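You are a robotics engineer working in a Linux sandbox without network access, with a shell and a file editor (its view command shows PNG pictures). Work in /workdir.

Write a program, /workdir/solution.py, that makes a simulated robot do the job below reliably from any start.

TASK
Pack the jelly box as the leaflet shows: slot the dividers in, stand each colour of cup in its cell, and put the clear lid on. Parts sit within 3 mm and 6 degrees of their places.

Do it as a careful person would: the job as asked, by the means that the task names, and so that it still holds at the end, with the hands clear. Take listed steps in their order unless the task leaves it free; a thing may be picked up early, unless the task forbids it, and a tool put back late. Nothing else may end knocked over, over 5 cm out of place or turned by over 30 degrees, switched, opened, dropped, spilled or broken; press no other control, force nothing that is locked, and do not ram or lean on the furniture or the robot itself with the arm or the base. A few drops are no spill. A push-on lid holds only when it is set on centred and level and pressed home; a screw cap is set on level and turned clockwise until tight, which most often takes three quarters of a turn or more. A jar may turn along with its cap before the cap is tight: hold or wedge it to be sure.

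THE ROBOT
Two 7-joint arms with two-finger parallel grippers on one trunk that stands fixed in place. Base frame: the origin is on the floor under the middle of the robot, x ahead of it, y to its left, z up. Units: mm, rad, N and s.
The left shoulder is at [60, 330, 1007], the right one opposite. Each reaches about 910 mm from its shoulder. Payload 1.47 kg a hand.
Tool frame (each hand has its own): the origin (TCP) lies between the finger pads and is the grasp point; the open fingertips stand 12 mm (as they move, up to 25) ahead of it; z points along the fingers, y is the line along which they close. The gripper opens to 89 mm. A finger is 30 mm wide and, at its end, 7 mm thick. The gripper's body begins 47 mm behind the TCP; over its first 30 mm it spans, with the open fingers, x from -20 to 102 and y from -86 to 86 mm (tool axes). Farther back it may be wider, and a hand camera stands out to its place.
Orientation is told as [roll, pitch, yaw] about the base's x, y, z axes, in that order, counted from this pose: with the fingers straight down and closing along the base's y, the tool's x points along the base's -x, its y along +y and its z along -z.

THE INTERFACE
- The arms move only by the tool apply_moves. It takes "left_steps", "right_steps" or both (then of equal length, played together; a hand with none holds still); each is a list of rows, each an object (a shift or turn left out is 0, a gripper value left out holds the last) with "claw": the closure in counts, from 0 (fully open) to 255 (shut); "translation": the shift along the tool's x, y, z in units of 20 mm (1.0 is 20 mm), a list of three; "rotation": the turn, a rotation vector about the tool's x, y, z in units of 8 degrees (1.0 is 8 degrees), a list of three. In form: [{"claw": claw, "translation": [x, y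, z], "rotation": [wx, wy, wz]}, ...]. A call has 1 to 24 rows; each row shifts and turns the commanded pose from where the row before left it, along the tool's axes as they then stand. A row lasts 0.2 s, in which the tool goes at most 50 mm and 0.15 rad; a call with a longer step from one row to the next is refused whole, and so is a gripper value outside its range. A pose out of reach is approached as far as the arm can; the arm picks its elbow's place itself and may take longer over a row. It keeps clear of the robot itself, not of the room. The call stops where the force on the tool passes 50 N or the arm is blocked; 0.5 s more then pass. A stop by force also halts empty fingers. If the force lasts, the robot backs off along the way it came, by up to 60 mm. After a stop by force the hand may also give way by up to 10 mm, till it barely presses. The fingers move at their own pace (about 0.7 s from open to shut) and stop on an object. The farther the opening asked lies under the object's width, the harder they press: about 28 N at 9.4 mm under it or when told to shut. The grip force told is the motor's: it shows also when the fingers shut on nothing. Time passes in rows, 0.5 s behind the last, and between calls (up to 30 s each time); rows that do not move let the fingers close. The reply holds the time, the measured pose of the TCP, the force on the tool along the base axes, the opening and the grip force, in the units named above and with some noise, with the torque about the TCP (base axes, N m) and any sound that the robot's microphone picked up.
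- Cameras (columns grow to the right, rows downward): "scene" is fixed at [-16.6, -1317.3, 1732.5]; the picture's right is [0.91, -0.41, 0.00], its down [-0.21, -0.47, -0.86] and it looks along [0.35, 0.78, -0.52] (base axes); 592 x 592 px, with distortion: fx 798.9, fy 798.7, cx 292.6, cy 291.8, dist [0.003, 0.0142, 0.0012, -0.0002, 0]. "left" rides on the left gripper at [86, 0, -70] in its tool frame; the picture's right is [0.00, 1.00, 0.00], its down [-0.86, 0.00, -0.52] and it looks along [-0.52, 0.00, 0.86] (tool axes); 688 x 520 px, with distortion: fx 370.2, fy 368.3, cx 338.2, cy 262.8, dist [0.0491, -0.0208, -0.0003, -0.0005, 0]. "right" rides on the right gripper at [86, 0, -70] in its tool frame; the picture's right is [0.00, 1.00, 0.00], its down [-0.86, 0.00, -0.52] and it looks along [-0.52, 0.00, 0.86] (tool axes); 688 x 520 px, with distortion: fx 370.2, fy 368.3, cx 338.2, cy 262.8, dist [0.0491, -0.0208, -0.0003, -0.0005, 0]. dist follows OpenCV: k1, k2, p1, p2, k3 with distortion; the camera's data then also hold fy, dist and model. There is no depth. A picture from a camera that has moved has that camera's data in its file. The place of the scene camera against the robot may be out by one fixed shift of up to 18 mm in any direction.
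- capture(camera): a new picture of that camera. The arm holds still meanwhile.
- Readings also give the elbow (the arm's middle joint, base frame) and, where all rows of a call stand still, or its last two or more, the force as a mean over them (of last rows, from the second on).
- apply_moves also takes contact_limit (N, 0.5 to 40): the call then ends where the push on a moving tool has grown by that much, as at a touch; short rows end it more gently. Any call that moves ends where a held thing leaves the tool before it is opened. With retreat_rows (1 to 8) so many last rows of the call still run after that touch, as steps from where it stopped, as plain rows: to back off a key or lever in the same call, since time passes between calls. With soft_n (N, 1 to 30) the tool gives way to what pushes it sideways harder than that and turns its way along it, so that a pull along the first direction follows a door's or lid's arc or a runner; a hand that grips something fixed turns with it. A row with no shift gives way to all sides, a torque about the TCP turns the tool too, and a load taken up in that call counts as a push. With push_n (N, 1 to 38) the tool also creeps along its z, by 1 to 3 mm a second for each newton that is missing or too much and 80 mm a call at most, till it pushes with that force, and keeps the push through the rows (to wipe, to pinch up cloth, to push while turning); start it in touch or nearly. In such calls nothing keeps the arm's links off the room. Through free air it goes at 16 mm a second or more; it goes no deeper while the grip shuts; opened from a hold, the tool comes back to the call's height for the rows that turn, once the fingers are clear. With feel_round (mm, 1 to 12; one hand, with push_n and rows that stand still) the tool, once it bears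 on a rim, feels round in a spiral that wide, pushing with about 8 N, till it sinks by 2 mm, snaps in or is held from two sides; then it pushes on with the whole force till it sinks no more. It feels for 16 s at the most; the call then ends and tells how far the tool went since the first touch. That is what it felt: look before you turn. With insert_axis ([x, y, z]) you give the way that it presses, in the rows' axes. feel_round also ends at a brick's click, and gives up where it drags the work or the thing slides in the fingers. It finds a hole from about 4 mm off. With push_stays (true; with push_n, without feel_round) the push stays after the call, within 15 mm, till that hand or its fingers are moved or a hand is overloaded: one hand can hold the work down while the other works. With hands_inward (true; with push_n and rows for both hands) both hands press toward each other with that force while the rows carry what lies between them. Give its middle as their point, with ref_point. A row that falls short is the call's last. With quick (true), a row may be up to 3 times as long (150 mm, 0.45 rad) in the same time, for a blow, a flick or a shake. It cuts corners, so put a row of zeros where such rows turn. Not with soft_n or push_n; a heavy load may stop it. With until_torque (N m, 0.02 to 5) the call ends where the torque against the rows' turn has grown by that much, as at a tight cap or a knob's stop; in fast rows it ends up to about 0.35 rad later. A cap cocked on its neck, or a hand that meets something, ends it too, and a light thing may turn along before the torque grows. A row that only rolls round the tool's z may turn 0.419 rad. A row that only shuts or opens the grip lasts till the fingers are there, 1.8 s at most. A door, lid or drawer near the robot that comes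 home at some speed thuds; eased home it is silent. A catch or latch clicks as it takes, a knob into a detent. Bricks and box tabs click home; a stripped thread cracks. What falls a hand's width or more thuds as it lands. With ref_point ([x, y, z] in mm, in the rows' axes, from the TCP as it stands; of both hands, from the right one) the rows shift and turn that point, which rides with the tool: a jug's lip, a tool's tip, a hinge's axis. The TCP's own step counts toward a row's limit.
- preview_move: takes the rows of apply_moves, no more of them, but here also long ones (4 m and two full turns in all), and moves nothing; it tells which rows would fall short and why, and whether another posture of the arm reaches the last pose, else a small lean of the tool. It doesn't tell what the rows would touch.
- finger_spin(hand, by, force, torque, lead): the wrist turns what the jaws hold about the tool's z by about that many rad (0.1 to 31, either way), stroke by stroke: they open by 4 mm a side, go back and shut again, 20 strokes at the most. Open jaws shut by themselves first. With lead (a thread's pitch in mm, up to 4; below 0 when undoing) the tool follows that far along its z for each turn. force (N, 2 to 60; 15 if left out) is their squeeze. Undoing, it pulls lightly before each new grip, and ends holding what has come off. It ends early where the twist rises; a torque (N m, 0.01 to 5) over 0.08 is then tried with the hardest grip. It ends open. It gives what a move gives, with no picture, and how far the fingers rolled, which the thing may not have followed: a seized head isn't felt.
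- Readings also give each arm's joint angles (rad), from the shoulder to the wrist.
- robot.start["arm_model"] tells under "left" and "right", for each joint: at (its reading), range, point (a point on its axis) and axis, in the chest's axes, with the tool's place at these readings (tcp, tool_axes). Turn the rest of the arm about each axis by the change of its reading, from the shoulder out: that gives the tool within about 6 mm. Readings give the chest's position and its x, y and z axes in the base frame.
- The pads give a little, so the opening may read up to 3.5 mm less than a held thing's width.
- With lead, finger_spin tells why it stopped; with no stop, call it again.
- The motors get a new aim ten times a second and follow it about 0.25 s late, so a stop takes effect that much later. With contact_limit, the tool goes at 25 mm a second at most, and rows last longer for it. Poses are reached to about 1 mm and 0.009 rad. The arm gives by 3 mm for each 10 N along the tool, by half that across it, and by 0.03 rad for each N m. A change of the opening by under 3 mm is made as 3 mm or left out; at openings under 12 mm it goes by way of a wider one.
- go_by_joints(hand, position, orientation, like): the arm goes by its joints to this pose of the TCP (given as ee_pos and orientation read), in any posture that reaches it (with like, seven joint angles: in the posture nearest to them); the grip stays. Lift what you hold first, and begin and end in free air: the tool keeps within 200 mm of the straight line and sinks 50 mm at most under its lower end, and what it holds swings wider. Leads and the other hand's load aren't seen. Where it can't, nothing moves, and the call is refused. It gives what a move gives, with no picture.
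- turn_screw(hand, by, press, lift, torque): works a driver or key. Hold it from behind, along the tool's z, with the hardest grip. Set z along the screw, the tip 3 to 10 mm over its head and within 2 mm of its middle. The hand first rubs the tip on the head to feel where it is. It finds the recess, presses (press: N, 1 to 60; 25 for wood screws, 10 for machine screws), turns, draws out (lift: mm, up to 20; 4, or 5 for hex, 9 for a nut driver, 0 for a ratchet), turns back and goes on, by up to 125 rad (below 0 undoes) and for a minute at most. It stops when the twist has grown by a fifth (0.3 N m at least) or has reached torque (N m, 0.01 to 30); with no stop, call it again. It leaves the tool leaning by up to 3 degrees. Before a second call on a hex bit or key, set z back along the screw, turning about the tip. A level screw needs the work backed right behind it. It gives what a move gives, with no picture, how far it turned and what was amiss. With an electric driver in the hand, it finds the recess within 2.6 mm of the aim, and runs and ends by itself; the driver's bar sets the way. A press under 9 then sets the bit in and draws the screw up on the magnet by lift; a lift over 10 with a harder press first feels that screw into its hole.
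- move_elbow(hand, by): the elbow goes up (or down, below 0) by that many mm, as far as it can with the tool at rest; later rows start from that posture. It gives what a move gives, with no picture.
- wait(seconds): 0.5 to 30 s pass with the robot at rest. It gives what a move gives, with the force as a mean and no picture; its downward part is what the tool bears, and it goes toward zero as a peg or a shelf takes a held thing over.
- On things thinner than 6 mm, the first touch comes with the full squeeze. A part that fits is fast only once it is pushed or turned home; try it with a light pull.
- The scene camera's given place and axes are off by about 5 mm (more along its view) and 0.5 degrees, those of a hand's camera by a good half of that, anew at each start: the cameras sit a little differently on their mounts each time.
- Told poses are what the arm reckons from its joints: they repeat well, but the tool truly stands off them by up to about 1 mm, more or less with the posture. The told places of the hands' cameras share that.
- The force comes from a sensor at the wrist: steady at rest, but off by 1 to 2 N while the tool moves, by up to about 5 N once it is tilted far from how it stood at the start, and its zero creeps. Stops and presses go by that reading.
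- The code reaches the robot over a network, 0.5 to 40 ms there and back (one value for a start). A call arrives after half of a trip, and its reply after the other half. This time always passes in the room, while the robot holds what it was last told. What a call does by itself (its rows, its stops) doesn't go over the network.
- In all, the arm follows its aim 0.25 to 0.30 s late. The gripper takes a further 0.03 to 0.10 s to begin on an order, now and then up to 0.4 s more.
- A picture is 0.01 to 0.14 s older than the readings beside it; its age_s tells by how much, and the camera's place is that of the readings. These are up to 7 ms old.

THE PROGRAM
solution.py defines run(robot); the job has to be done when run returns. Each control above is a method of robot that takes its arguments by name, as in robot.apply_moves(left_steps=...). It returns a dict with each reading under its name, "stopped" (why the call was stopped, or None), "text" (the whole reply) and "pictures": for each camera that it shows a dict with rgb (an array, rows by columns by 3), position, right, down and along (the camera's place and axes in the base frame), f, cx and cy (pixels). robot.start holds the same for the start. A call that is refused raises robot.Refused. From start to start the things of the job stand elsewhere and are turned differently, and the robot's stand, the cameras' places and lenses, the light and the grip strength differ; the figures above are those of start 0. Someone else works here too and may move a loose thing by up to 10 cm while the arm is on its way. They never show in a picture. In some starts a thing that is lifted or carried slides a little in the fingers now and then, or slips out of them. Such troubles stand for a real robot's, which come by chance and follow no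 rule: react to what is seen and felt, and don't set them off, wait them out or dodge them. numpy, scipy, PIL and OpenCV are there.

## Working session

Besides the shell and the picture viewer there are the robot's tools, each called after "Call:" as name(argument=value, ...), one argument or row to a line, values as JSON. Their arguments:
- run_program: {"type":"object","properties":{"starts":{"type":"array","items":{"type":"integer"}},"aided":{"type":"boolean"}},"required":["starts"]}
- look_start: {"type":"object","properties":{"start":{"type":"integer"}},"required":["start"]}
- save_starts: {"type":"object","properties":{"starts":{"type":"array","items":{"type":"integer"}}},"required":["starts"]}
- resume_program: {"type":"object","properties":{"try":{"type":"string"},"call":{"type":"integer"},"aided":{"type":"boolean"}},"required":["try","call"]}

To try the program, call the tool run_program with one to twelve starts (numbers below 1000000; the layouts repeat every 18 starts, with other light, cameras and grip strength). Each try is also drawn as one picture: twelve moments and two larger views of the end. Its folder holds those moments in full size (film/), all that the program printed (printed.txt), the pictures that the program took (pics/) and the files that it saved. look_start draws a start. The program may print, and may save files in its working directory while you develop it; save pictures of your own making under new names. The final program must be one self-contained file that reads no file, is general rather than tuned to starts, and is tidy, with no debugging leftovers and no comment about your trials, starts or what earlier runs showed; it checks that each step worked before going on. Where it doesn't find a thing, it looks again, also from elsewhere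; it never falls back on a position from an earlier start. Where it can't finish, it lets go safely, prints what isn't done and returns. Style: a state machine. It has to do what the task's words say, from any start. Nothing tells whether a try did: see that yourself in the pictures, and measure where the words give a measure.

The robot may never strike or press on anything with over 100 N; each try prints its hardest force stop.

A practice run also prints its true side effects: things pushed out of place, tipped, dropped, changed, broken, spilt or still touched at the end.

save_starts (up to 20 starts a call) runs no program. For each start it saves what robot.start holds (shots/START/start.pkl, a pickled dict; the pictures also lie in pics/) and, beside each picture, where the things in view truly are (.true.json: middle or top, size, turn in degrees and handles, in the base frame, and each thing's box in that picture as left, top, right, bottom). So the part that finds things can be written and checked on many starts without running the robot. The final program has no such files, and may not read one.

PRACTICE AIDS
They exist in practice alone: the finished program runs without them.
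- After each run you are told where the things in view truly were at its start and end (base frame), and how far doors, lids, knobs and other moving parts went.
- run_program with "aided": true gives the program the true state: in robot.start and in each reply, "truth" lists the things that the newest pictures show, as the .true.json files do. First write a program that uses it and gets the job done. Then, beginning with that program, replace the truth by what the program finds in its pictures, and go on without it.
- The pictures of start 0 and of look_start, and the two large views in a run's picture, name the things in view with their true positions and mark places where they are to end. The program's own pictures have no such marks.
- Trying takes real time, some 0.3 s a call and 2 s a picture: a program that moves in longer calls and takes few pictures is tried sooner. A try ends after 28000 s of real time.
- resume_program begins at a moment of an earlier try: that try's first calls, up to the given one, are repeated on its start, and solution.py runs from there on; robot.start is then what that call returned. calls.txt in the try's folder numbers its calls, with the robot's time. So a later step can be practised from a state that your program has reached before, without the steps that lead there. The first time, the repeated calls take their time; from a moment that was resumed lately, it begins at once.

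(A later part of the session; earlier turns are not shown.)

View /workdir/tmp/m.png

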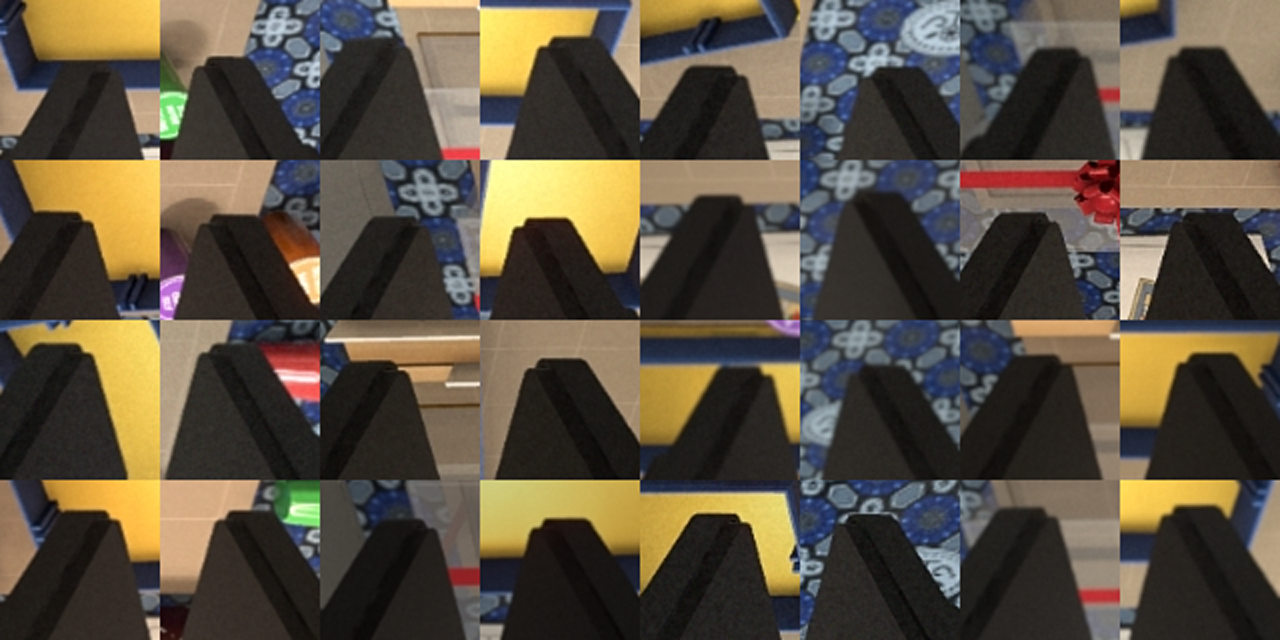

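```bash
cd /workdir; cat > dev/p1_core.py <<'E'
import cv2
import numpy as np
from scipy import ndimage
from scipy.spatial.transform import Rotation

UP = np.array([0.0, 0.0, 1.0])
TOOL_DOWN = np.diag([-1.0, 1.0, -1.0])


# ---------------------------------------------------------------- rigid poses

def turn(vector):
    """Rotation matrix of a rotation vector."""
    return Rotation.from_rotvec(np.array(vector, float)).as_matrix()


def turn_vector(matrix):
    return Rotation.from_matrix(matrix).as_rotvec()


def frame(position=(0, 0, 0), axes=None):
    """4 x 4 pose from a position and a matrix of axes."""
    pose = np.eye(4)
    pose[:3, 3] = position
    if axes is not None:
        pose[:3, :3] = axes
    return pose


def flat(x, y, z, yaw=0.0):
    """Pose of a thing that stands level."""
    return frame((x, y, z), turn(UP * yaw))


def inverse(pose):
    return frame(-pose[:3, :3].T @ pose[:3, 3], pose[:3, :3].T)


def carry(pose, points):
    """Points of a pose's own frame, in the outer frame."""
    return np.asarray(points, float) @ pose[:3, :3].T + pose[:3, 3]


def shifted(pose, by):
    return frame(pose[:3, 3] + by, pose[:3, :3])


def twist(six):
    """Pose from a shift and a rotation vector."""
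    return frame(six[:3], turn(six[3:6]))


def yaw_of(pose):
    return np.arctan2(pose[1, 0], pose[0, 0])


def wrap(angle, period=2 * np.pi):
    return (angle + period / 2) % period - period / 2


def gap_between(a, b):
    """Distance (mm) and angle (rad) between two poses."""
    return np.linalg.norm(a[:3, 3] - b[:3, 3]), np.linalg.norm(turn_vector(a[:3, :3].T @ b[:3, :3]))


def pointing(yaw, lean=0.0):
    """Tool axes: fingers down, turned by yaw, leaning so that the camera's side rises (lean > 0)."""
    return turn(UP * yaw) @ turn([0, lean, 0]) @ TOOL_DOWN


# ---------------------------------------------------------------- the arm's joints

class Linkage:
    """Forward and inverse kinematics of one arm, for many postures at once."""

    def __init__(self, model, chest):
        self.zero = np.array(model["at"])
        self.low, self.high = np.array(model["range"]).T
        self.points = carry(chest, model["point"])
        self.axes = np.array(model["axis"]) @ chest[:3, :3].T
        self.axes /= np.linalg.norm(self.axes, axis=1, keepdims=True)
        self.tool = chest @ frame(model["tcp"], Rotation.from_matrix(np.array(model["tool_axes"]).T).as_matrix())
        self.cross = np.array([np.cross(np.eye(3), axis) for axis in self.axes])
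        self.shoulder = self.points[0]

    def forward(self, joints):
        """Tool poses, and each joint's point and axis."""
        joints = np.atleast_2d(joints)
        count = len(joints)
        axes, origin = np.tile(np.eye(3), (count, 1, 1)), np.zeros((count, 3))
        points, lines = np.zeros((count, 7, 3)), np.zeros((count, 7, 3))
        for j in range(7):
            points[:, j] = axes @ self.points[j] + origin
            lines[:, j] = axes @ self.axes[j]
            angle = (joints[:, j] - self.zero[j])[:, None, None]
            k = self.cross[j]
            axes = axes @ (np.eye(3) + np.sin(angle) * k + (1 - np.cos(angle)) * (k @ k))
            origin = points[:, j] - axes @ self.points[j]
        poses = np.tile(np.eye(4), (count, 1, 1))
        poses[:, :3, :3] = axes @ self.tool[:3, :3]
        poses[:, :3, 3] = axes @ self.tool[:3, 3] + origin
        return poses, points, lines

    def solve(self, poses, seeds=None, margin=0.15):
        """Elbow-up postures for tool poses, and whether each reaches its pose."""
        poses = np.array(poses).reshape(-1, 4, 4)
        joints = self._seeds(poses) if seeds is None else np.array(np.broadcast_to(seeds, (len(poses), 7)))
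        low, high = self.low + margin, self.high - margin
        low[3] = 0.55
        for step in range(30):
            error, jacobian = self._error(joints, poses)
            pull = np.zeros_like(joints)
            if seeds is None and step < 20:
                pull[:, 2] = -0.3 * joints[:, 2]
            for _ in range(2):
                rest = error - np.einsum("nij,nj->ni", jacobian, pull)
                normal = jacobian @ jacobian.transpose(0, 2, 1) + 25.0 * np.eye(6)
                change = pull + np.einsum("nij,ni->nj", jacobian, np.linalg.solve(normal, rest[..., None])[..., 0])
                pinned = ((joints <= low) & (change < 0)) | ((joints >= high) & (change > 0))
                if not pinned.any():
                    break
                jacobian = jacobian * ~pinned[:, None, :]
            change /= np.maximum(1.0, np.abs(change).max(1, keepdims=True) / 0.4)
            joints = np.clip(joints + change, low, high)
        return joints, np.linalg.norm(self._error(joints, poses)[0], axis=1) < 1.0

    def _error(self, joints, poses):
        now, points, lines = self.forward(joints)
        spin = turn_vector(poses[:, :3, :3] @ now[:, :3, :3].transpose(0, 2, 1))
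        error = np.hstack([poses[:, :3, 3] - now[:, :3, 3], 200.0 * spin])
        jacobian = np.concatenate([np.cross(lines, now[:, None, :3, 3] - points), 200.0 * lines], axis=2)
        return error, jacobian.transpose(0, 2, 1)

    def _seeds(self, poses):
        wrist = poses[:, :3, 3] - 247.0 * poses[:, :3, 2] - self.shoulder
        joints = np.tile([0.0, 0.2, 0.0, 1.7, 0.0, 1.25, 0.0], (len(poses), 1))
        joints[:, 0] = self.axes[0, 2] * np.arctan2(wrist[:, 1], wrist[:, 0])
        now, _, lines = self.forward(joints)
        have, want = now[:, :3, 1], poses[:, :3, 1]
        joints[:, 6] = np.arctan2(np.sum(np.cross(have, want) * lines[:, 6], 1), np.sum(have * want, 1))
        return joints
E
cat > dev/exp_util.py <<'E'
import pickle
np.set_printoptions(precision=3,suppress=True,linewidth=200)
def told(r,h): return frame(r[h+'_ee_pos'],Rotation.from_euler('xyz',r[h+'_orientation']).as_matrix()@TOOL_DOWN)
class X:
    def __init__(s,robot):
        s.r=robot;s.last=dict(robot.start);st=robot.start
        s.k={h:Linkage(st['arm_model'][h],frame((0,0,1007))) for h in ('left','right')}
        s.cmd={h:told(st,h) for h in s.k}; s.log=[]
    def go(s,h,T):
        q,ok=s.k[h].solve(T)
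        if not ok[0]: print('no ik',T[:3,3]); return False
        try: s.last=s.r.go_by_joints(hand=h,position=T[:3,3].tolist(),orientation=Rotation.from_matrix(T[:3,:3]@TOOL_DOWN).as_euler('xyz').tolist(),like=q[0].tolist())
        except s.r.Refused as e: print('refused',e); return False
        s.cmd[h]=T; s.rep(h,'go'); print('    dq',np.array(s.last[h+'_joint angles'])-q[0]); return True
    def rep(s,h,w):
        M=told(s.last,h);T=s.cmd[h]
        print(w,h,T[:3,3],'err',M[:3,3]-T[:3,3],turn_vector(M[:3,:3]@T[:3,:3].T),'F',s.last[h+'_ft_force'],'o',s.last[h+'_opening'],s.last[h+'_finger_force'],'t',s.last['t'],s.last['stopped'] or '')
    def move(s,h,T,step=40,claw=None,hold=0,**kw):
        A=s.cmd[h];w=turn_vector(A[:3,:3].T@T[:3,:3]);d=T[:3,3]-A[:3,3]
        n=max(1,int(np.ceil(max(np.linalg.norm(d)/step,np.linalg.norm(w)/0.12))))
        rows=[{'translation':((A[:3,:3]@turn(w*i/n)).T@d/n/20).tolist(),'rotation':(np.degrees(w/n)/8).tolist()} for i in range(n)]+[{}]*hold
        if claw is not None: rows[0]={**rows[0],'claw':claw}
        s.cmd[h]=T
        for k in range(0,len(rows),24):
            s.last=s.r.apply_moves(**{h+'_steps':rows[k:k+24]},**kw)
            if s.last['stopped']: break
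        s.rep(h,'mv')
        if s.last['stopped']: s.cmd[h]=told(s.last,h)
    def claw(s,h,c):
        s.last=s.r.apply_moves(**{h+'_steps':[{'claw':c}]}); s.rep(h,'claw%d'%c)
    def snap(s,h,name):
        r=s.r.capture(camera=h);p=r['pictures'][h]
        hh=h if h!='scene' else 'left'
        s.log.append(dict(name=name,hand=h,pic=p,told=told(s.last,hh),cmd=s.cmd[hh],opening=s.last[hh+'_opening'],truth=r.get('truth'),q=s.last[hh+'_joint angles'],last={k:v for k,v in s.last.items() if k!='pictures'}))
        pickle.dump(s.log,open('log.pkl','wb')); return r
    def thing(s,name):
        tr=s.r.start['truth']
        return [t for t in (tr['things'] if isinstance(tr,dict) else tr) if name in t['name']]
E
cat > tmp/e1.py <<'E'
def run(robot):
    x=X(robot); rad=np.radians
    print(str(robot.start['truth'])[:600])
    box=x.thing('box base')[0]; bx,by,_=box['centre']
    park={'left':frame((330,520,1080),pointing(rad(-40))),'right':frame((330,-520,1080),pointing(rad(-60)))}
    x.go('left',park['left'])
    for h in ('right','left'):
        x.go(h,frame((bx-60,by,1050),pointing(rad(-30))))
        for yaw,lean,dx,dy,z in [(0,0,0,0,900),(0,0,-20,30,960),(0,-25,-30,0,900),(0,20,0,0,930),(-45,0,0,0,920),(-90,0,0,0,920),(-90,0,0,-40,870),(-90,20,0,0,930),(-135,0,0,0,930),(-180,0,-20,0,930),(-225,0,0,0,930),(-270,0,0,0,920),(-270,0,0,40,870),(-270,-20,0,0,930)]:
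            T=frame((bx+dx,by+dy,z),pointing(rad(yaw),rad(lean)))
            if x.go(h,T): x.snap(h,'box')
        if h=='right':
            T=x.cmd[h]
            for d in ([0.3,0,0],[0.3,0,0],[0.3,0,0],[0,0.5,0],[0,0.5,0],[0,0,-.5],[0,0,-.5],[0,0,0],[0,0,0]):
                T=shifted(T,d); x.move(h,T); r=x.snap(h,'fine')
        x.go(h,frame((bx-60,by,1050),pointing(rad(-90))))
        x.snap('scene','hand')
        x.go(h,park[h])
E
cat dev/p1_core.py dev/exp_util.py tmp/e1.py > solution.py
python3 - <<'E'
exec(open('/workdir/dev/p1_core.py').read()); exec(open('/workdir/dev/exp_util.py').read())
import time
d=pickle.load(open('/workdir/shots/0/start.pkl','rb'))
for h in ('left','right'):
    k=Linkage(d['arm_model'][h],frame((0,0,1007)))
    P=[frame((628,16,900),pointing(np.radians(y),0)) for y in range(0,360,30)]
    t=time.time();q,ok=k.solve(P);print(time.time()-t);print(np.c_[q,ok])
print(pointing(0,0.3))
E
```

```text
0.01947784423828125
[[ 0.505  0.685  0.     1.262  0.     1.194 -2.637  1.   ]
 [ 0.505  0.685  0.     1.263  0.     1.194 -2.113  1.   ]
 [ 0.505  0.685  0.     1.263  0.     1.194 -1.59   1.   ]
 [ 0.505  0.685  0.     1.263  0.     1.194 -1.066  1.   ]
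 [ 0.505  0.684  0.     1.263  0.     1.194 -0.542  1.   ]
 [ 0.505  0.684  0.     1.264  0.     1.194 -0.019  1.   ]
 [ 0.505  0.684  0.     1.263  0.     1.194  0.505  1.   ]
 [ 0.505  0.685  0.     1.263  0.     1.194  1.029  1.   ]
 [ 0.505  0.685  0.     1.263  0.     1.194  1.552  1.   ]
 [ 0.505  0.685  0.     1.263  0.     1.194  2.076  1.   ]
 [ 0.505  0.685  0.     1.262  0.     1.194  2.599  1.   ]
 [ 0.889  0.769 -0.603  1.247  0.429  1.251  2.904  1.   ]]
0.019239425659179688
[[ 0.547  0.76  -0.     1.138 -0.     1.244 -2.594  1.   ]
 [ 0.197  0.843  0.609  1.121 -0.459  1.305 -2.904  1.   ]
 [ 0.547  0.76  -0.     1.137 -0.     1.244  2.642  1.   ]
 [ 0.547  0.76  -0.     1.137 -0.     1.244  2.118  1.   ]
 [ 0.547  0.76  -0.     1.137 -0.     1.244  1.594  1.   ]
 [ 0.547  0.76  -0.     1.137 -0.     1.244  1.071  1.   ]
 [ 0.547  0.76  -0.     1.137 -0.     1.244  0.547  1.   ]
 [ 0.547  0.76  -0.     1.138 -0.     1.244  0.024  1.   ]
 [ 0.547  0.76  -0.     1.138 -0.     1.244 -0.5    1.   ]
 [ 0.547  0.759 -0.     1.138 -0.     1.244 -1.023  1.   ]
 [ 0.547  0.759 -0.     1.138 -0.     1.244 -1.547  1.   ]
 [ 0.547  0.759 -0.     1.138 -0.     1.244 -2.071  1.   ]]
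[[-0.955  0.    -0.296]
 [ 0.     1.     0.   ]
 [ 0.296  0.    -0.955]]
```

Call:
run_program(
  starts=[0],
  aided=true,
)

```text
start 0: the program ran to its end; ended at 81 s after 79 calls; force stops 0; side effects: none; picture: runs/004_start0/film.png
truly, at the start (base frame, mm): blue gift box base middle [628.0, 16.0, 784.0], turned -90.0 degrees; long divider middle [501.0, -238.0, 789.0], turned -90.0 degrees; short divider middle [537.0, -178.0, 789.0], turned -90.0 degrees; short divider middle [536.0, -298.0, 789.0], turned -90.0 degrees; short divider middle [573.0, -238.0, 789.0], turned -90.0 degrees; red jelly cup middle [507.0, 169.0, 792.0], turned 91.0 degrees; orange jelly cup middle [533.0, 72.0, 792.0], turned -79.0 degrees; green jelly cup middle [689.0, 328.0, 792.0], turned -157.0 degrees; purple jelly cup middle [475.0, 99.0, 792.0], turned 167.0 degrees; red jelly cup middle [480.0, 286.0, 792.0], turned 165.0 degrees; orange jelly cup middle [689.0, 257.0, 792.0], turned -146.0 degrees; green jelly cup middle [505.0, 11.0, 792.0], turned 88.0 degrees; purple jelly cup middle [495.0, -72.0, 792.0], turned 140.0 degrees; clear lid middle [680.0, -239.0, 808.0], turned -90.0 degrees; divider holder middle [537.0, -238.0, 777.0], turned -90.0 degrees; brown work board middle [608.0, 17.0, 764.0], turned -90.0 degrees
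truly, at the end (base frame, mm): blue gift box base middle [628.0, 16.0, 784.0], turned -90.0 degrees; long divider middle [501.0, -238.0, 789.0], turned -90.0 degrees; short divider middle [537.0, -178.0, 789.0], turned -90.0 degrees; short divider middle [536.0, -298.0, 789.0], turned -90.0 degrees; short divider middle [573.0, -238.0, 789.0], turned -90.0 degrees; red jelly cup middle [507.0, 169.0, 792.0], turned 91.0 degrees; orange jelly cup middle [533.0, 72.0, 792.0], turned -79.0 degrees; green jelly cup middle [689.0, 328.0, 792.0], turned -157.0 degrees; purple jelly cup middle [475.0, 99.0, 792.0], turned 167.0 degrees; red jelly cup middle [480.0, 286.0, 792.0], turned 165.0 degrees; orange jelly cup middle [689.0, 257.0, 792.0], turned -146.0 degrees; green jelly cup middle [505.0, 11.0, 792.0], turned 88.0 degrees; clear lid middle [680.0, -239.0, 808.0], turned -90.0 degrees
002]
go left [628.  16. 900.] err [ 0.   0.3 -0.2] [ 0.     0.007 -0.003] F [-0.1, 0.0, -0.1] o 88.7 0.0 t 49.7 
    dq [-0.001  0.006 -0.002 -0.011  0.005  0.012 -0.007]
go left [608.  46. 960.] err [-0.2  0.5  0.4] [-0.003 -0.     0.003] F [0.0, -0.2, -0.1] o 88.7 0.1 t 50.8 
    dq [-0.005 -0.003  0.005  0.006 -0.    -0.004  0.002]
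go left [598.  16. 900.] err [ 0.2 -0.1  1. ] [ 0.003  0.    -0.003] F [0.7, -1.6, 0.0] o 88.7 0.0 t 52.4 
    dq [ 0.009 -0.    -0.009 -0.002  0.005  0.002 -0.006]
no ik [628.  16. 930.]
go left [628.  16. 920.] err [ 0.4 -0.1  0.2] [ 0.001 -0.004 -0.002] F [0.1, -0.2, -0.2] o 88.7 0.1 t 58.9 
    dq [ 0.012 -0.002 -0.016  0.003  0.005 -0.003 -0.004]
go left [628.  16. 920.] err [ 0.2 -0.1 -0.2] [ 0.002 -0.002 -0.   ] F [-0.2, 0.0, -0.3] o 88.7 0.0 t 60.6 
    dq [ 0.006  0.001 -0.009 -0.001  0.003 -0.    -0.001]
go left [628. -24. 870.] err [ 0.1 -0.2  0.4] [ 0.002 -0.002 -0.   ] F [0.0, -0.2, -0.2] o 88.7 0.0 t 62.4 
    dq [ 0.003 -0.001 -0.003 -0.002 -0.     0.001  0.001]
go left [628.  16. 930.] err [ 0.3  0.4 -0.1] [-0.003  0.005 -0.002] F [0.7, -0.2, -0.4] o 88.7 0.0 t 63.8 
    dq [ 0.004  0.006 -0.015 -0.011  0.016  0.003 -0.01 ]
go left [628.  16. 930.] err [ 0.5 -0.2 -0.2] [-0.001  0.001  0.001] F [0.0, -0.2, -0.2] o 88.7 0.1 t 66.3 
    dq [-0.002  0.005  0.003 -0.007 -0.     0.004  0.002]
go left [608.  16. 930.] err [-0.1 -0.4  0.6] [-0.    -0.001 -0.002] F [-0.1, -0.6, -0.2] o 88.7 0.1 t 68.0 
    dq [-0.003 -0.     0.007 -0.001 -0.003 -0.001  0.002]
go left [628.  16. 930.] err [-0.1 -0.6 -0.1] [ 0.002  0.002 -0.   ] F [-0.1, -0.3, -0.1] o 88.7 0.1 t 69.8 
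    dq [-0.001  0.005  0.003 -0.009 -0.002  0.006  0.003]
go left [628.  16. 920.] err [0.6 0.2 0. ] [ 0.002 -0.    -0.002] F [0.3, 0.1, -0.4] o 88.7 0.0 t 71.5 
    dq [ 0.01   0.002 -0.016 -0.003  0.009  0.    -0.007]
go left [628.  56. 870.] err [ 0.  -0.3 -0.4] [0. 0. 0.] F [0.1, -0.3, 0.0] o 88.7 0.0 t 72.6 
    dq [ 0.014  0.001 -0.017 -0.001  0.01  -0.003 -0.005]
go left [628.  16. 930.] err [0.3 0.1 0.1] [ 0.002 -0.002 -0.   ] F [0.2, -0.2, 0.4] o 88.7 0.2 t 74.2 
    dq [ 0.011 -0.    -0.026  0.002  0.018 -0.003 -0.007]
go left [ 568.   16. 1050.] err [0.1 0.  0. ] [-0.003  0.    -0.001] F [0.0, -0.1, -0.4] o 88.7 0.1 t 78.5 
    dq [ 0.029 -0.001 -0.042  0.002  0.021 -0.003 -0.014]
go left [ 330.  520. 1080.] err [ 0.8 -0.8  0. ] [-0.001  0.005  0.002] F [0.0, -0.2, 0.0] o 88.7 0.0 t 81.4 
    dq [ 0.004  0.005 -0.    -0.003 -0.002  0.003  0.006]
```

```bash
cd /workdir; head -c 700 runs/004_start0/printed.txt; echo; grep '^mv' runs/004_start0/printed.txt | cut -c1-110; cat > tmp/a.py <<'E'
exec(open('/workdir/dev/p1_core.py').read()); exec(open('/workdir/dev/exp_util.py').read())
L=pickle.load(open('runs/004_start0/log.pkl','rb'))
def cp(p): 
    return frame(p['position'],Rotation.from_matrix(np.array([p['right'],p['down'],p['along']]).T).as_matrix())
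for h in ('right','left'):
    E=[l for l in L if l['hand']==h]
    M=[inverse(l['told'])@cp(l['pic']) for l in E]
    M0=frame(np.mean([m[:3,3] for m in M],0),Rotation.from_matrix([m[:3,:3] for m in M]).mean().as_matrix())
    print(h,M0)
    for l in E:
        T=cp(l['pic'])@inverse(M0); C=l['cmd']
        print(l['name'],'camT-cmd',T[:3,3]-C[:3,3],turn_vector(T[:3,:3]@C[:3,:3].T)*1000,'told-camT',l['told'][:3,3]-T[:3,3],turn_vector(l['told'][:3,:3]@T[:3,:3].T)*1000,l['pic']['age_s'])
E
python3 tmp/a.py | head -32
```

```text
[{'name': 'blue gift box base', 'centre': [628.0, 16.0, 784.0], 'size': [222.0, 120.0, 30.0], 'yaw': -90.0, 'tilt': 0, 'foot_top_z': [769.0, 799.0]}, {'name': 'long divider', 'centre': [501.0, -238.0, 789.0], 'size': [201.0, 3.0, 30.0], 'yaw': -90.0, 'tilt': 0, 'foot_top_z': [774.0, 804.0]}, {'name': 'short divider', 'centre': [537.0, -178.0, 789.0], 'size': [99.0, 3.0, 30.0], 'yaw': -90.0, 'tilt': 0, 'foot_top_z': [774.0, 804.0]}, {'name': 'short divider', 'centre': [536.0, -298.0, 789.0], 'size': [99.0, 3.0, 30.0], 'yaw': -90.0, 'tilt': 0, 'foot_top_z': [774.0, 804.0]}, {'name': 'short divid
go left [ 330.  520. 1080.] err [ 0.1  0.1 -0.2] [-0.003 -0.003  0.   ] F [0.4, 0.5, -0.3] o 88.7 0
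mv right [628.3  16.  930. ] err [-0.2  0.1 -0.3] [-0.002  0.002 -0.002] F [-0.1, -0.8, 0.4] o 88.7 0.0 t 28.9
mv right [628.6  16.  930. ] err [-0.5  0.1 -0.2] [-0.002  0.002 -0.002] F [-0.1, -0.7, 0.5] o 88.7 0.1 t 29.7
mv right [628.9  16.  930. ] err [ 0.3 -0.2 -0.1] [-0.002  0.002 -0.002] F [-0.2, -1.0, 0.5] o 88.7 0.1 t 30.5
mv right [628.9  16.5 930. ] err [ 0.3 -0.5  0. ] [-0.002  0.002 -0.002] F [-0.1, -0.8, 0.4] o 88.7 0.0 t 31.3
mv right [628.9  17.  930. ] err [-0.1  0.3  0. ] [-0.002  0.002 -0.002] F [-0.1, -1.1, 0.4] o 88.7 0.1 t 32.1
mv right [628.9  17.  929.5] err [-0.2  0.3  0.6] [-0.002  0.002 -0.002] F [0.0, -1.1, 0.4] o 88.7 0.1 t 32.9 
mv right [628.9  17.  929. ] err [-0.3  0.2 -0.3] [-0.002  0.002 -0.002] F [-0.2, -0.8, 0.4] o 88.7 0.1 t 33.7
mv right [628.9  17.  929. ] err [-0.3  0.2 -0.1] [-0.002  0.002 -0.002] F [-0.1, -1.0, 0.4] o 88.7 0.1 t 34.5
mv right [628.9  17.  929. ] err [-0.3  0.2 -0.1] [-0.002  0.002 -0.002] F [-0.2, -1.0, 0.7] o 88.7 0.1 t 35.4
right [[ -0.     -0.856  -0.517  85.963]
 [  1.      0.     -0.      0.194]
 [  0.     -0.517   0.856 -71.078]
 [  0.      0.      0.      1.   ]]
box camT-cmd [-0.406  0.8    0.061] [-1.813 -0.447 -0.902] told-camT [ 0.506 -0.2    0.039] [-2.187  0.449  0.901] 0.019
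box camT-cmd [-0.815  0.402 -0.552] [-0.767 -0.31   0.588] told-camT [ 0.815 -0.402  0.052] [-1.233  0.309 -0.588] 0.042
box camT-cmd [ 0.079  0.336 -0.049] [ 0.391  2.401 -2.603] told-camT [ 0.121 -0.436 -0.251] [-0.385  0.932 -0.396] 0.036
box camT-cmd [-0.506  0.705 -0.559] [-2.442  2.141 -3.292] told-camT [ 0.606 -0.505 -0.241] [-1.086  1.403 -0.31 ] 0.031
box camT-cmd [0.147 0.7   0.505] [ 3.686 -0.731 -0.129] told-camT [ 0.453 -0.5   -0.305] [ 0.314  0.73  -0.073] 0.019
box camT-cmd [-1.111  0.68  -0.071] [3.412 0.398 2.465] told-camT [ 0.511 -1.08   0.171] [-1.416  1.603 -0.664] 0.025
box camT-cmd [-0.534  1.128  0.592] [ 2.04  -3.022 -0.548] told-camT [ 0.534 -1.028  0.208] [-0.105  1.143 -0.341] 0.031
box camT-cmd [-0.33   1.239 -0.501] [ 1.972 -3.347  2.536] told-camT [ 0.23  -0.939 -0.299] [0.859 0.524 1.66 ] 0.037
box camT-cmd [0.116 0.738 0.506] [ 1.453 -2.52   0.696] told-camT [-0.316 -0.638 -0.106] [ 0.548  0.521 -1.1  ] 0.022
box camT-cmd [ 0.425  0.368 -0.415] [-1.044  2.091 -1.986] told-camT [-0.225 -0.268  0.115] [ 1.047  0.736 -0.208] 0.023
box camT-cmd [-0.141  0.058 -0.663] [1.339 3.055 0.206] told-camT [ 0.041 -0.158 -0.437] [ 0.661 -0.054  0.   ] 0.04
box camT-cmd [-0.154  0.287  1.872] [1.75  2.584 3.07 ] told-camT [ 0.254 -0.087 -0.272] [0.241 1.419 0.139] 0.021
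box camT-cmd [0.054 0.826 0.136] [-1.644  0.348 -2.602] told-camT [ 0.146 -0.626  0.064] [-0.423 -0.345 -0.194] 0.021
fine camT-cmd [-0.369  0.813 -0.401] [-2.003  0.968 -2.603] told-camT [ 0.169 -0.713  0.101] [-0.059  0.915  0.488] 0.032
fine camT-cmd [-0.558  0.816 -0.193] [-1.925  0.728 -2.619] told-camT [ 0.058 -0.716 -0.007] [-0.137  1.156  0.503] 0.029
fine camT-cmd [0.042 0.216 0.007] [-1.925  1.146 -2.766] told-camT [ 0.258 -0.416 -0.107] [-0.137  0.738  0.651] 0.036
fine camT-cmd [-0.071 -0.084  0.107] [-1.925  0.929 -2.572] told-camT [ 0.371 -0.416 -0.107] [-0.137  0.954  0.457] 0.034
fine camT-cmd [-0.463  0.81   0.092] [-2.065  0.848 -2.611] told-camT [ 0.363 -0.51  -0.092] [0.004 1.036 0.496] 0.041
fine camT-cmd [-0.569  0.811  0.592] [-2.065  0.968 -2.604] told-camT [ 0.369 -0.511  0.008] [0.004 0.915 0.488] 0.038
fine camT-cmd [-0.471  0.621 -0.079] [-1.784  1.05  -2.615] told-camT [ 0.171 -0.421 -0.221] [-0.278  0.834  0.5  ] 0.035
fine camT-cmd [-0.363  0.621  0.122] [-1.784  0.759 -2.58 ] told-camT [ 0.063 -0.421 -0.222] [-0.277  1.125  0.465] 0.033
fine camT-cmd [-0.369  0.621  0.122] [-1.784  0.79  -2.541] told-camT [ 0.069 -0.421 -0.222] [-0.277  1.093  0.426] 0.04
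left [[  0.     -0.856  -0.517  86.296]
 [  1.      0.     -0.      0.048]
 [  0.     -0.517   0.856 -69.725]
 [  0.      0.      0.      1.   ]]
box camT-cmd [-0.261  0.853 -0.086] [ 0.354  6.518 -3.764] told-camT [ 0.261 -0.553 -0.114] [-0.34   0.483  0.765] 0.047
box camT-cmd [-0.414  0.966  0.586] [-2.963 -1.293  3.712] told-camT [ 0.214 -0.466 -0.186] [-0.039  1.288 -0.714] 0.02
```

```bash
cd /workdir; cat > tmp/a.py <<'E'
import cv2,numpy as np
P='runs/003_start0/pics/'
def crop(f,x,y,w,h,s): return cv2.resize(cv2.imread(P+f)[y:y+h,x:x+w],None,fx=s,fy=s,interpolation=cv2.INTER_CUBIC)
def gam(i): return (255*(i/255.)**0.6).astype(np.uint8)
a=gam(crop('003_right.png',110,180,80,80,5)); b=gam(crop('006_right.png',220,120,80,80,5)); c=gam(crop('006_right.png',430,380,80,80,5))
d=crop('014_right.png',300,230,80,80,5); e=crop('011_right.png',300,215,80,80,5); f=gam(crop('036_right.png',280,290,100,100,4))
cv2.imwrite('tmp/m.png',np.vstack([np.hstack([a,b,c]),np.hstack([d,e,f])]))
E
python3 tmp/a.py; ls runs/004_start0/pics/*scene.png
```

```text
runs/004_start0/pics/000_scene.png
runs/004_start0/pics/055_scene.png
runs/004_start0/pics/090_scene.png
```

View /workdir/tmp/m.png

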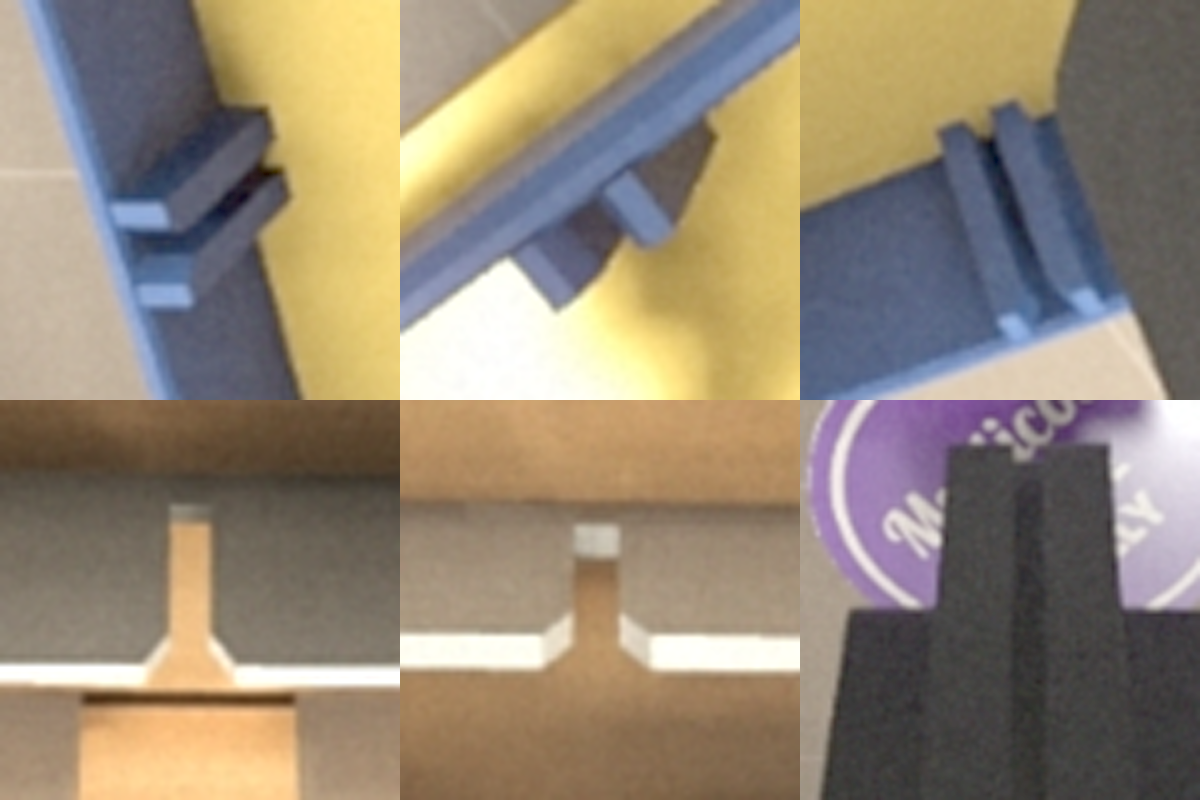

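```bash
cd /workdir; cat > dev/p2_picture.py <<'E'


# ---------------------------------------------------------------- pictures

class Picture:
    """One picture of a hand's camera. `tool` is the hand's pose, `mount` the camera's pose on the hand."""

    def __init__(self, data, tool, mount, opening):
        self.rgb = np.asarray(data["rgb"])[..., :3]
        self.focal = np.array([data["f"], data.get("fy", data["f"])], float)
        self.centre = np.array([data["cx"], data["cy"]], float)
        self.dist = np.array(data.get("dist", np.zeros(5)), float)
        self.size = np.array(self.rgb.shape[1::-1])
        self.tool, self.mount, self.opening = tool, mount, opening
        self.smooth = cv2.GaussianBlur(self.rgb.astype(np.float32), (0, 0), 0.7)

    @staticmethod
    def told_pose(data):
        axes = np.array([data["right"], data["down"], data["along"]], float).T
        return frame(data["position"], Rotation.from_matrix(axes).as_matrix())

    @property
    def eye(self):
        return self.tool @ self.mount

    def project(self, points, eye=None):
        """Pixels of points; those behind or far beside the camera land off the picture."""
        local = carry(inverse(self.eye if eye is None else eye), points)
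        depth = np.maximum(local[..., 2], 1e-3)
        x, y = np.clip(local[..., 0] / depth, -1.5, 1.5), np.clip(local[..., 1] / depth, -1.5, 1.5)
        k1, k2, p1, p2, k3 = self.dist
        r = x * x + y * y
        gain = 1 + r * (k1 + r * (k2 + r * k3))
        u = x * gain + 2 * p1 * x * y + p2 * (r + 2 * x * x)
        v = y * gain + p1 * (r + 2 * y * y) + 2 * p2 * x * y
        pixels = np.stack([u, v], -1) * self.focal + self.centre
        pixels[local[..., 2] < 5] = -1e4
        return pixels

    def matrix(self):
        return np.array([[self.focal[0], 0, self.centre[0]], [0, self.focal[1], self.centre[1]], [0, 0, 1]])

    def rays(self, pixels):
        ideal = cv2.undistortPoints(np.array(pixels, float).reshape(-1, 1, 2), self.matrix(), self.dist)[:, 0]
        return np.c_[ideal, np.ones(len(ideal))] @ self.eye[:3, :3].T

    def on_level(self, pixels, z):
        """Where the pixels' rays meet the level z."""
        rays, origin = self.rays(pixels), self.eye[:3, 3]
        return origin + rays * ((z - origin[2]) / rays[:, 2])[:, None]

    def within(self, pixels, border=2):
        return np.all((pixels >= border) & (pixels <= self.size - 1 - border), axis=-1)

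    def colours(self, pixels, image=None):
        """Interpolated values at pixels (an array of any shape that ends in 2)."""
        image = self.smooth if image is None else image
        spots = np.asarray(pixels, np.float32).reshape(-1, 2)
        padded = np.zeros((len(spots) // 512 * 512 + 512, 2), np.float32)
        padded[:len(spots)] = spots
        values = cv2.remap(image, padded.reshape(-1, 512, 2), None, cv2.INTER_LINEAR, borderMode=cv2.BORDER_REPLICATE)
        return values.reshape(-1, *image.shape[2:])[:len(spots)].reshape(pixels.shape[:-1] + image.shape[2:])
E
cat > tmp/a.py <<'E'
exec(open('/workdir/dev/p1_core.py').read()); exec(open('/workdir/dev/p2_picture.py').read()); exec(open('/workdir/dev/exp_util.py').read())
from scipy.optimize import least_squares
import sys
L=pickle.load(open(sys.argv[1]+'/log.pkl','rb'))
def edges(g,eye):
    # g: ao,bo,ai,bi,zf,zt  -> points, outward dirs, tangents (box frame)
    ao,bo,ai,bi,zf,zt=g; P=[];N=[];D=[]
    for ax,(o,i,Lh) in enumerate(((ao,ai,bi),(bo,bi,ai))):
        for s in (-1,1):
            n=np.zeros(3);n[ax]=s;d=np.zeros(3);d[1-ax]=1
            e=eye@n
            for u in np.linspace(-0.8,0.8,16 if ax==0 else 30):
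                if ax==0 and abs(u)<0.4: continue
                P.append(n*o+d*u*Lh+UP*(zf if e>G0[ax] else zt));N.append(n+UP*(-1 if e>G0[ax] else 1));D.append(d)
                P.append(n*i+d*u*Lh+UP*(zt if e>G0[2+ax] else zf));N.append(-n+UP*(1 if e>G0[2+ax] else -1));D.append(d)
    return np.array(P),np.array(N),np.array(D)
G0=np.array([105,54,102,51,2,30.])
tr=[t for t in L[0]['truth'] if 'box base' in t['name']][0]
for mode in ('cam','told'):
 for h in ('right','left'):
    E=[l for l in L if l['hand']==h and l['name']=='box']
    M=[inverse(l['told'])@Picture.told_pose(l['pic']) for l in E]
    M0=frame(np.mean([m[:3,3] for m in M],0),Rotation.from_matrix([m[:3,:3] for m in M]).mean().as_matrix())
    pics=[Picture(l['pic'],Picture.told_pose(l['pic'])@inverse(M0) if mode=='cam' else l['told'],M0,89) for l in E]
    x=np.r_[np.zeros(6),tr['centre'][0],tr['centre'][1],769,np.radians(tr['yaw']),G0[:5],0,0,0]
    def unp(x): return M0@twist(x[:6]*[1,1,1,.01,.01,.01]),flat(*x[6:10])@twist([0,0,0,x[16]*.01,x[17]*.01,0]),np.r_[x[10:15],30]
    for r in (14,10,6,4,3,3):
        M,B,g=unp(x);obs=[]
        for p in pics:
            p.mount=M; e=carry(inverse(B),p.eye[:3,3]);P,N,D=edges(g,e)
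            uv=p.project(carry(B,P));t=p.project(carry(B,P+D))-uv;t/=np.linalg.norm(t,axis=1)[:,None];n=t[:,::-1]*[1,-1]
            n*=np.sign(np.sum(n*(p.project(carry(B,P+N))-uv),1))[:,None]
            s=np.arange(-r-2,r+2.1,0.5);c=p.colours(uv[:,None]+n[:,None]*s[None,:,None])
            f=c[...,0]-c[...,2]*0.5;gr=f[:,2:]-f[:,:-2];k=gr[:,2:-2].argmax(1)+2;i=np.arange(len(k))
            a,b,cc=gr[i,k-1],gr[i,k],gr[i,k+1];off=s[1:-1][k]+0.5*np.clip(0.5*(a-cc)/(a-2*b+cc-1e-6),-1,1)
            ins=c[i,np.clip(k+1-4,0,len(s)-1)]
            ok=p.within(uv,8)&(b>8)&(ins[:,2]>ins[:,0]*1.15)
            obs.append((e,ok,(uv+n*off[:,None])[ok],n[ok]))
        def res(x,split=False):
            M,B,g=unp(x);out=[]
            for p,(e,ok,m,n) in zip(pics,obs):
                P=edges(g,e)[0][ok]; out.append(np.sum((p.project(carry(B,P),p.tool@M)-m)*n,1)+x[15])
            return out if split else np.r_[np.concatenate(out),x[16:18]*100]
        x=least_squares(res,x,loss='soft_l1',f_scale=r/6,max_nfev=8).x
    print(mode,h,'mount',x[:6],'box',x[6:9],np.degrees(x[9]),'geo',x[10:15],'bloat',x[15]); print('   med',np.array([np.median(abs(o)) for o in res(x,1)]),[len(o) for o in res(x,1)])
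    M,B,g=unp(x); print('   M',M[:3,3])
    for p,(e,ok,m,n) in zip(pics,obs):
        P=edges(g,e)[0][ok]
        f=lambda y:np.sum((p.project(carry(flat(*(x[6:10]+y*[1,1,1,.01])),P),p.tool@M)-m)*n,1)+x[15]
        if h=='right': print('      view',least_squares(f,np.zeros(4),loss='soft_l1',f_scale=.3).x)
    pickle.dump((M,B,M0),open(f'tmp/cal_{mode}_{h}.pkl','wb'))
E
time python3 tmp/a.py runs/004_start0
```

```text
cam right mount [-0.083  1.724  4.429 -0.623  0.209  0.436] box [628.356  17.033 769.691] -90.52112063525963 geo [103.712  52.915 100.962  49.409   5.517] bloat -0.23140224172203191
   med [0.217 0.449 0.517 0.25  0.621 0.247 0.49  0.26  0.311 0.257 0.313 0.423 0.288] [76, 77, 117, 103, 68, 56, 76, 101, 111, 114, 73, 63, 64]
   M [ 82.541  -0.095 -68.245]
      view [ 0.066 -0.108 -0.236 -0.055]
      view [-0.167  1.007 -0.163  0.063]
      view [-0.522  0.177  0.742 -0.299]
      view [ 0.002 -0.176 -0.446  0.218]
      view [-0.111  0.584  1.065 -0.124]
      view [-0.039 -0.72  -0.255 -0.173]
      view [ 0.195 -0.989 -0.53  -0.146]
      view [-0.087 -0.051 -1.023 -0.008]
      view [-0.009  0.019 -0.331  0.118]
      view [ 0.072  0.242 -0.179  0.153]
      view [-0.001 -0.019  0.559  0.062]
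      view [-0.179  0.912 -0.306  0.081]
      view [0.135 0.079 0.064 0.113]
cam left mount [ 0.52  -2.087 -4.732  0.673 -0.293  1.109] box [627.628  17.208 767.796] -90.29067904231486 geo [104.12   53.169 101.048  49.457   5.328] bloat -0.2672459606179325
   med [0.5   0.251 0.413 0.235 0.545 0.556 0.219 0.767 0.564 0.276 0.299 0.416 0.579] [80, 78, 118, 88, 68, 58, 76, 98, 84, 109, 71, 64, 67]
   M [ 90.53    0.568 -72.695]
told right mount [-0.077  1.136  4.987 -0.516  0.112  0.69 ] box [628.532  16.51  767.994] -90.67840491337341 geo [104.253  53.309 101.284  49.533   5.096] bloat -0.49526287026638827
   med [0.329 0.328 0.424 0.439 0.44  0.361 0.351 0.387 0.256 0.185 0.143 0.414 0.397] [77, 77, 117, 105, 68, 59, 76, 101, 111, 112, 74, 60, 65]
   M [ 82.755  -0.089 -67.463]
      view [-0.019 -0.283 -0.035  0.098]
      view [-0.024  0.592 -0.1   -0.017]
      view [-0.34   0.162  0.558 -0.299]
      view [-0.15  -0.154 -0.511  0.178]
      view [-0.092  1.003  0.785 -0.126]
      view [ 0.06  -0.982  0.031 -0.23 ]
      view [ 0.108 -0.694 -0.036 -0.189]
      view [ 0.073  0.101 -1.299  0.207]
      view [-0.054  0.004 -0.302  0.015]
      view [-0.037  0.411  0.099  0.154]
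      view [0.042 0.163 0.1   0.073]
      view [-0.119  1.078 -0.433  0.154]
      view [ 0.186 -0.117  0.052  0.157]
told left mount [ 0.614 -1.926 -5.408  0.589 -0.295  0.832] box [627.919  16.609 768.545] -90.14064189766604 geo [104.213  53.214 101.032  49.511   5.144] bloat -0.420093220867395
   med [0.368 0.397 0.368 0.413 0.536 0.336 0.201 0.567 0.408 0.171 0.368 0.508 0.276] [80, 79, 117, 91, 68, 59, 76, 96, 84, 106, 71, 64, 67]
   M [ 90.741   0.663 -73.357]
real	0m41.967s
user	0m49.472s
sys	0m0.402s
```

```bash
cd /workdir; cat > tmp/b.py <<'E'
exec(open('/workdir/dev/p1_core.py').read()); exec(open('/workdir/dev/p2_picture.py').read()); exec(open('/workdir/dev/exp_util.py').read())
L=pickle.load(open('runs/004_start0/log.pkl','rb'))
M,B,M0=pickle.load(open('tmp/cal_cam_right.pkl','rb'))
E=[l for l in L if l['hand']=='right' and l['name']=='box']
tiles=[]
for i in (0,2,6,8):
    l=E[i];p=Picture(l['pic'],Picture.told_pose(l['pic'])@inverse(M0),M,89)
    im=cv2.resize((255*(p.rgb[:420,60:640,::-1]/255.)**.7).astype(np.uint8),None,fx=1.6,fy=1.6,interpolation=cv2.INTER_CUBIC)
    for a,b,z,c in ((103.7,52.9,30,(0,0,255)),(101,49.4,30,(0,0,255)),(103.7,52.9,5.5,(0,255,0)),(101,49.4,5.5,(0,255,0)),(111,60,2,(255,0,255))):
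        t=np.linspace(-1,1,25)
        P=np.vstack([np.c_[t*a,t*0+s*b,t*0+z] for s in (-1,1)]+[np.c_[t*0+s*a,t*b,t*0+z][::2] for s in (-1,1)])
        for u in (p.project(carry(B,P))-[60,0]+.5)*1.6-.5: cv2.circle(im,(int(round(u[0])),int(round(u[1]))),1,c,-1)
    tiles.append(im)
cv2.imwrite('tmp/m.png',np.vstack([np.hstack(tiles[:2]),np.hstack(tiles[2:])]))
E
python3 tmp/b.py
```

```text
(no output)
```

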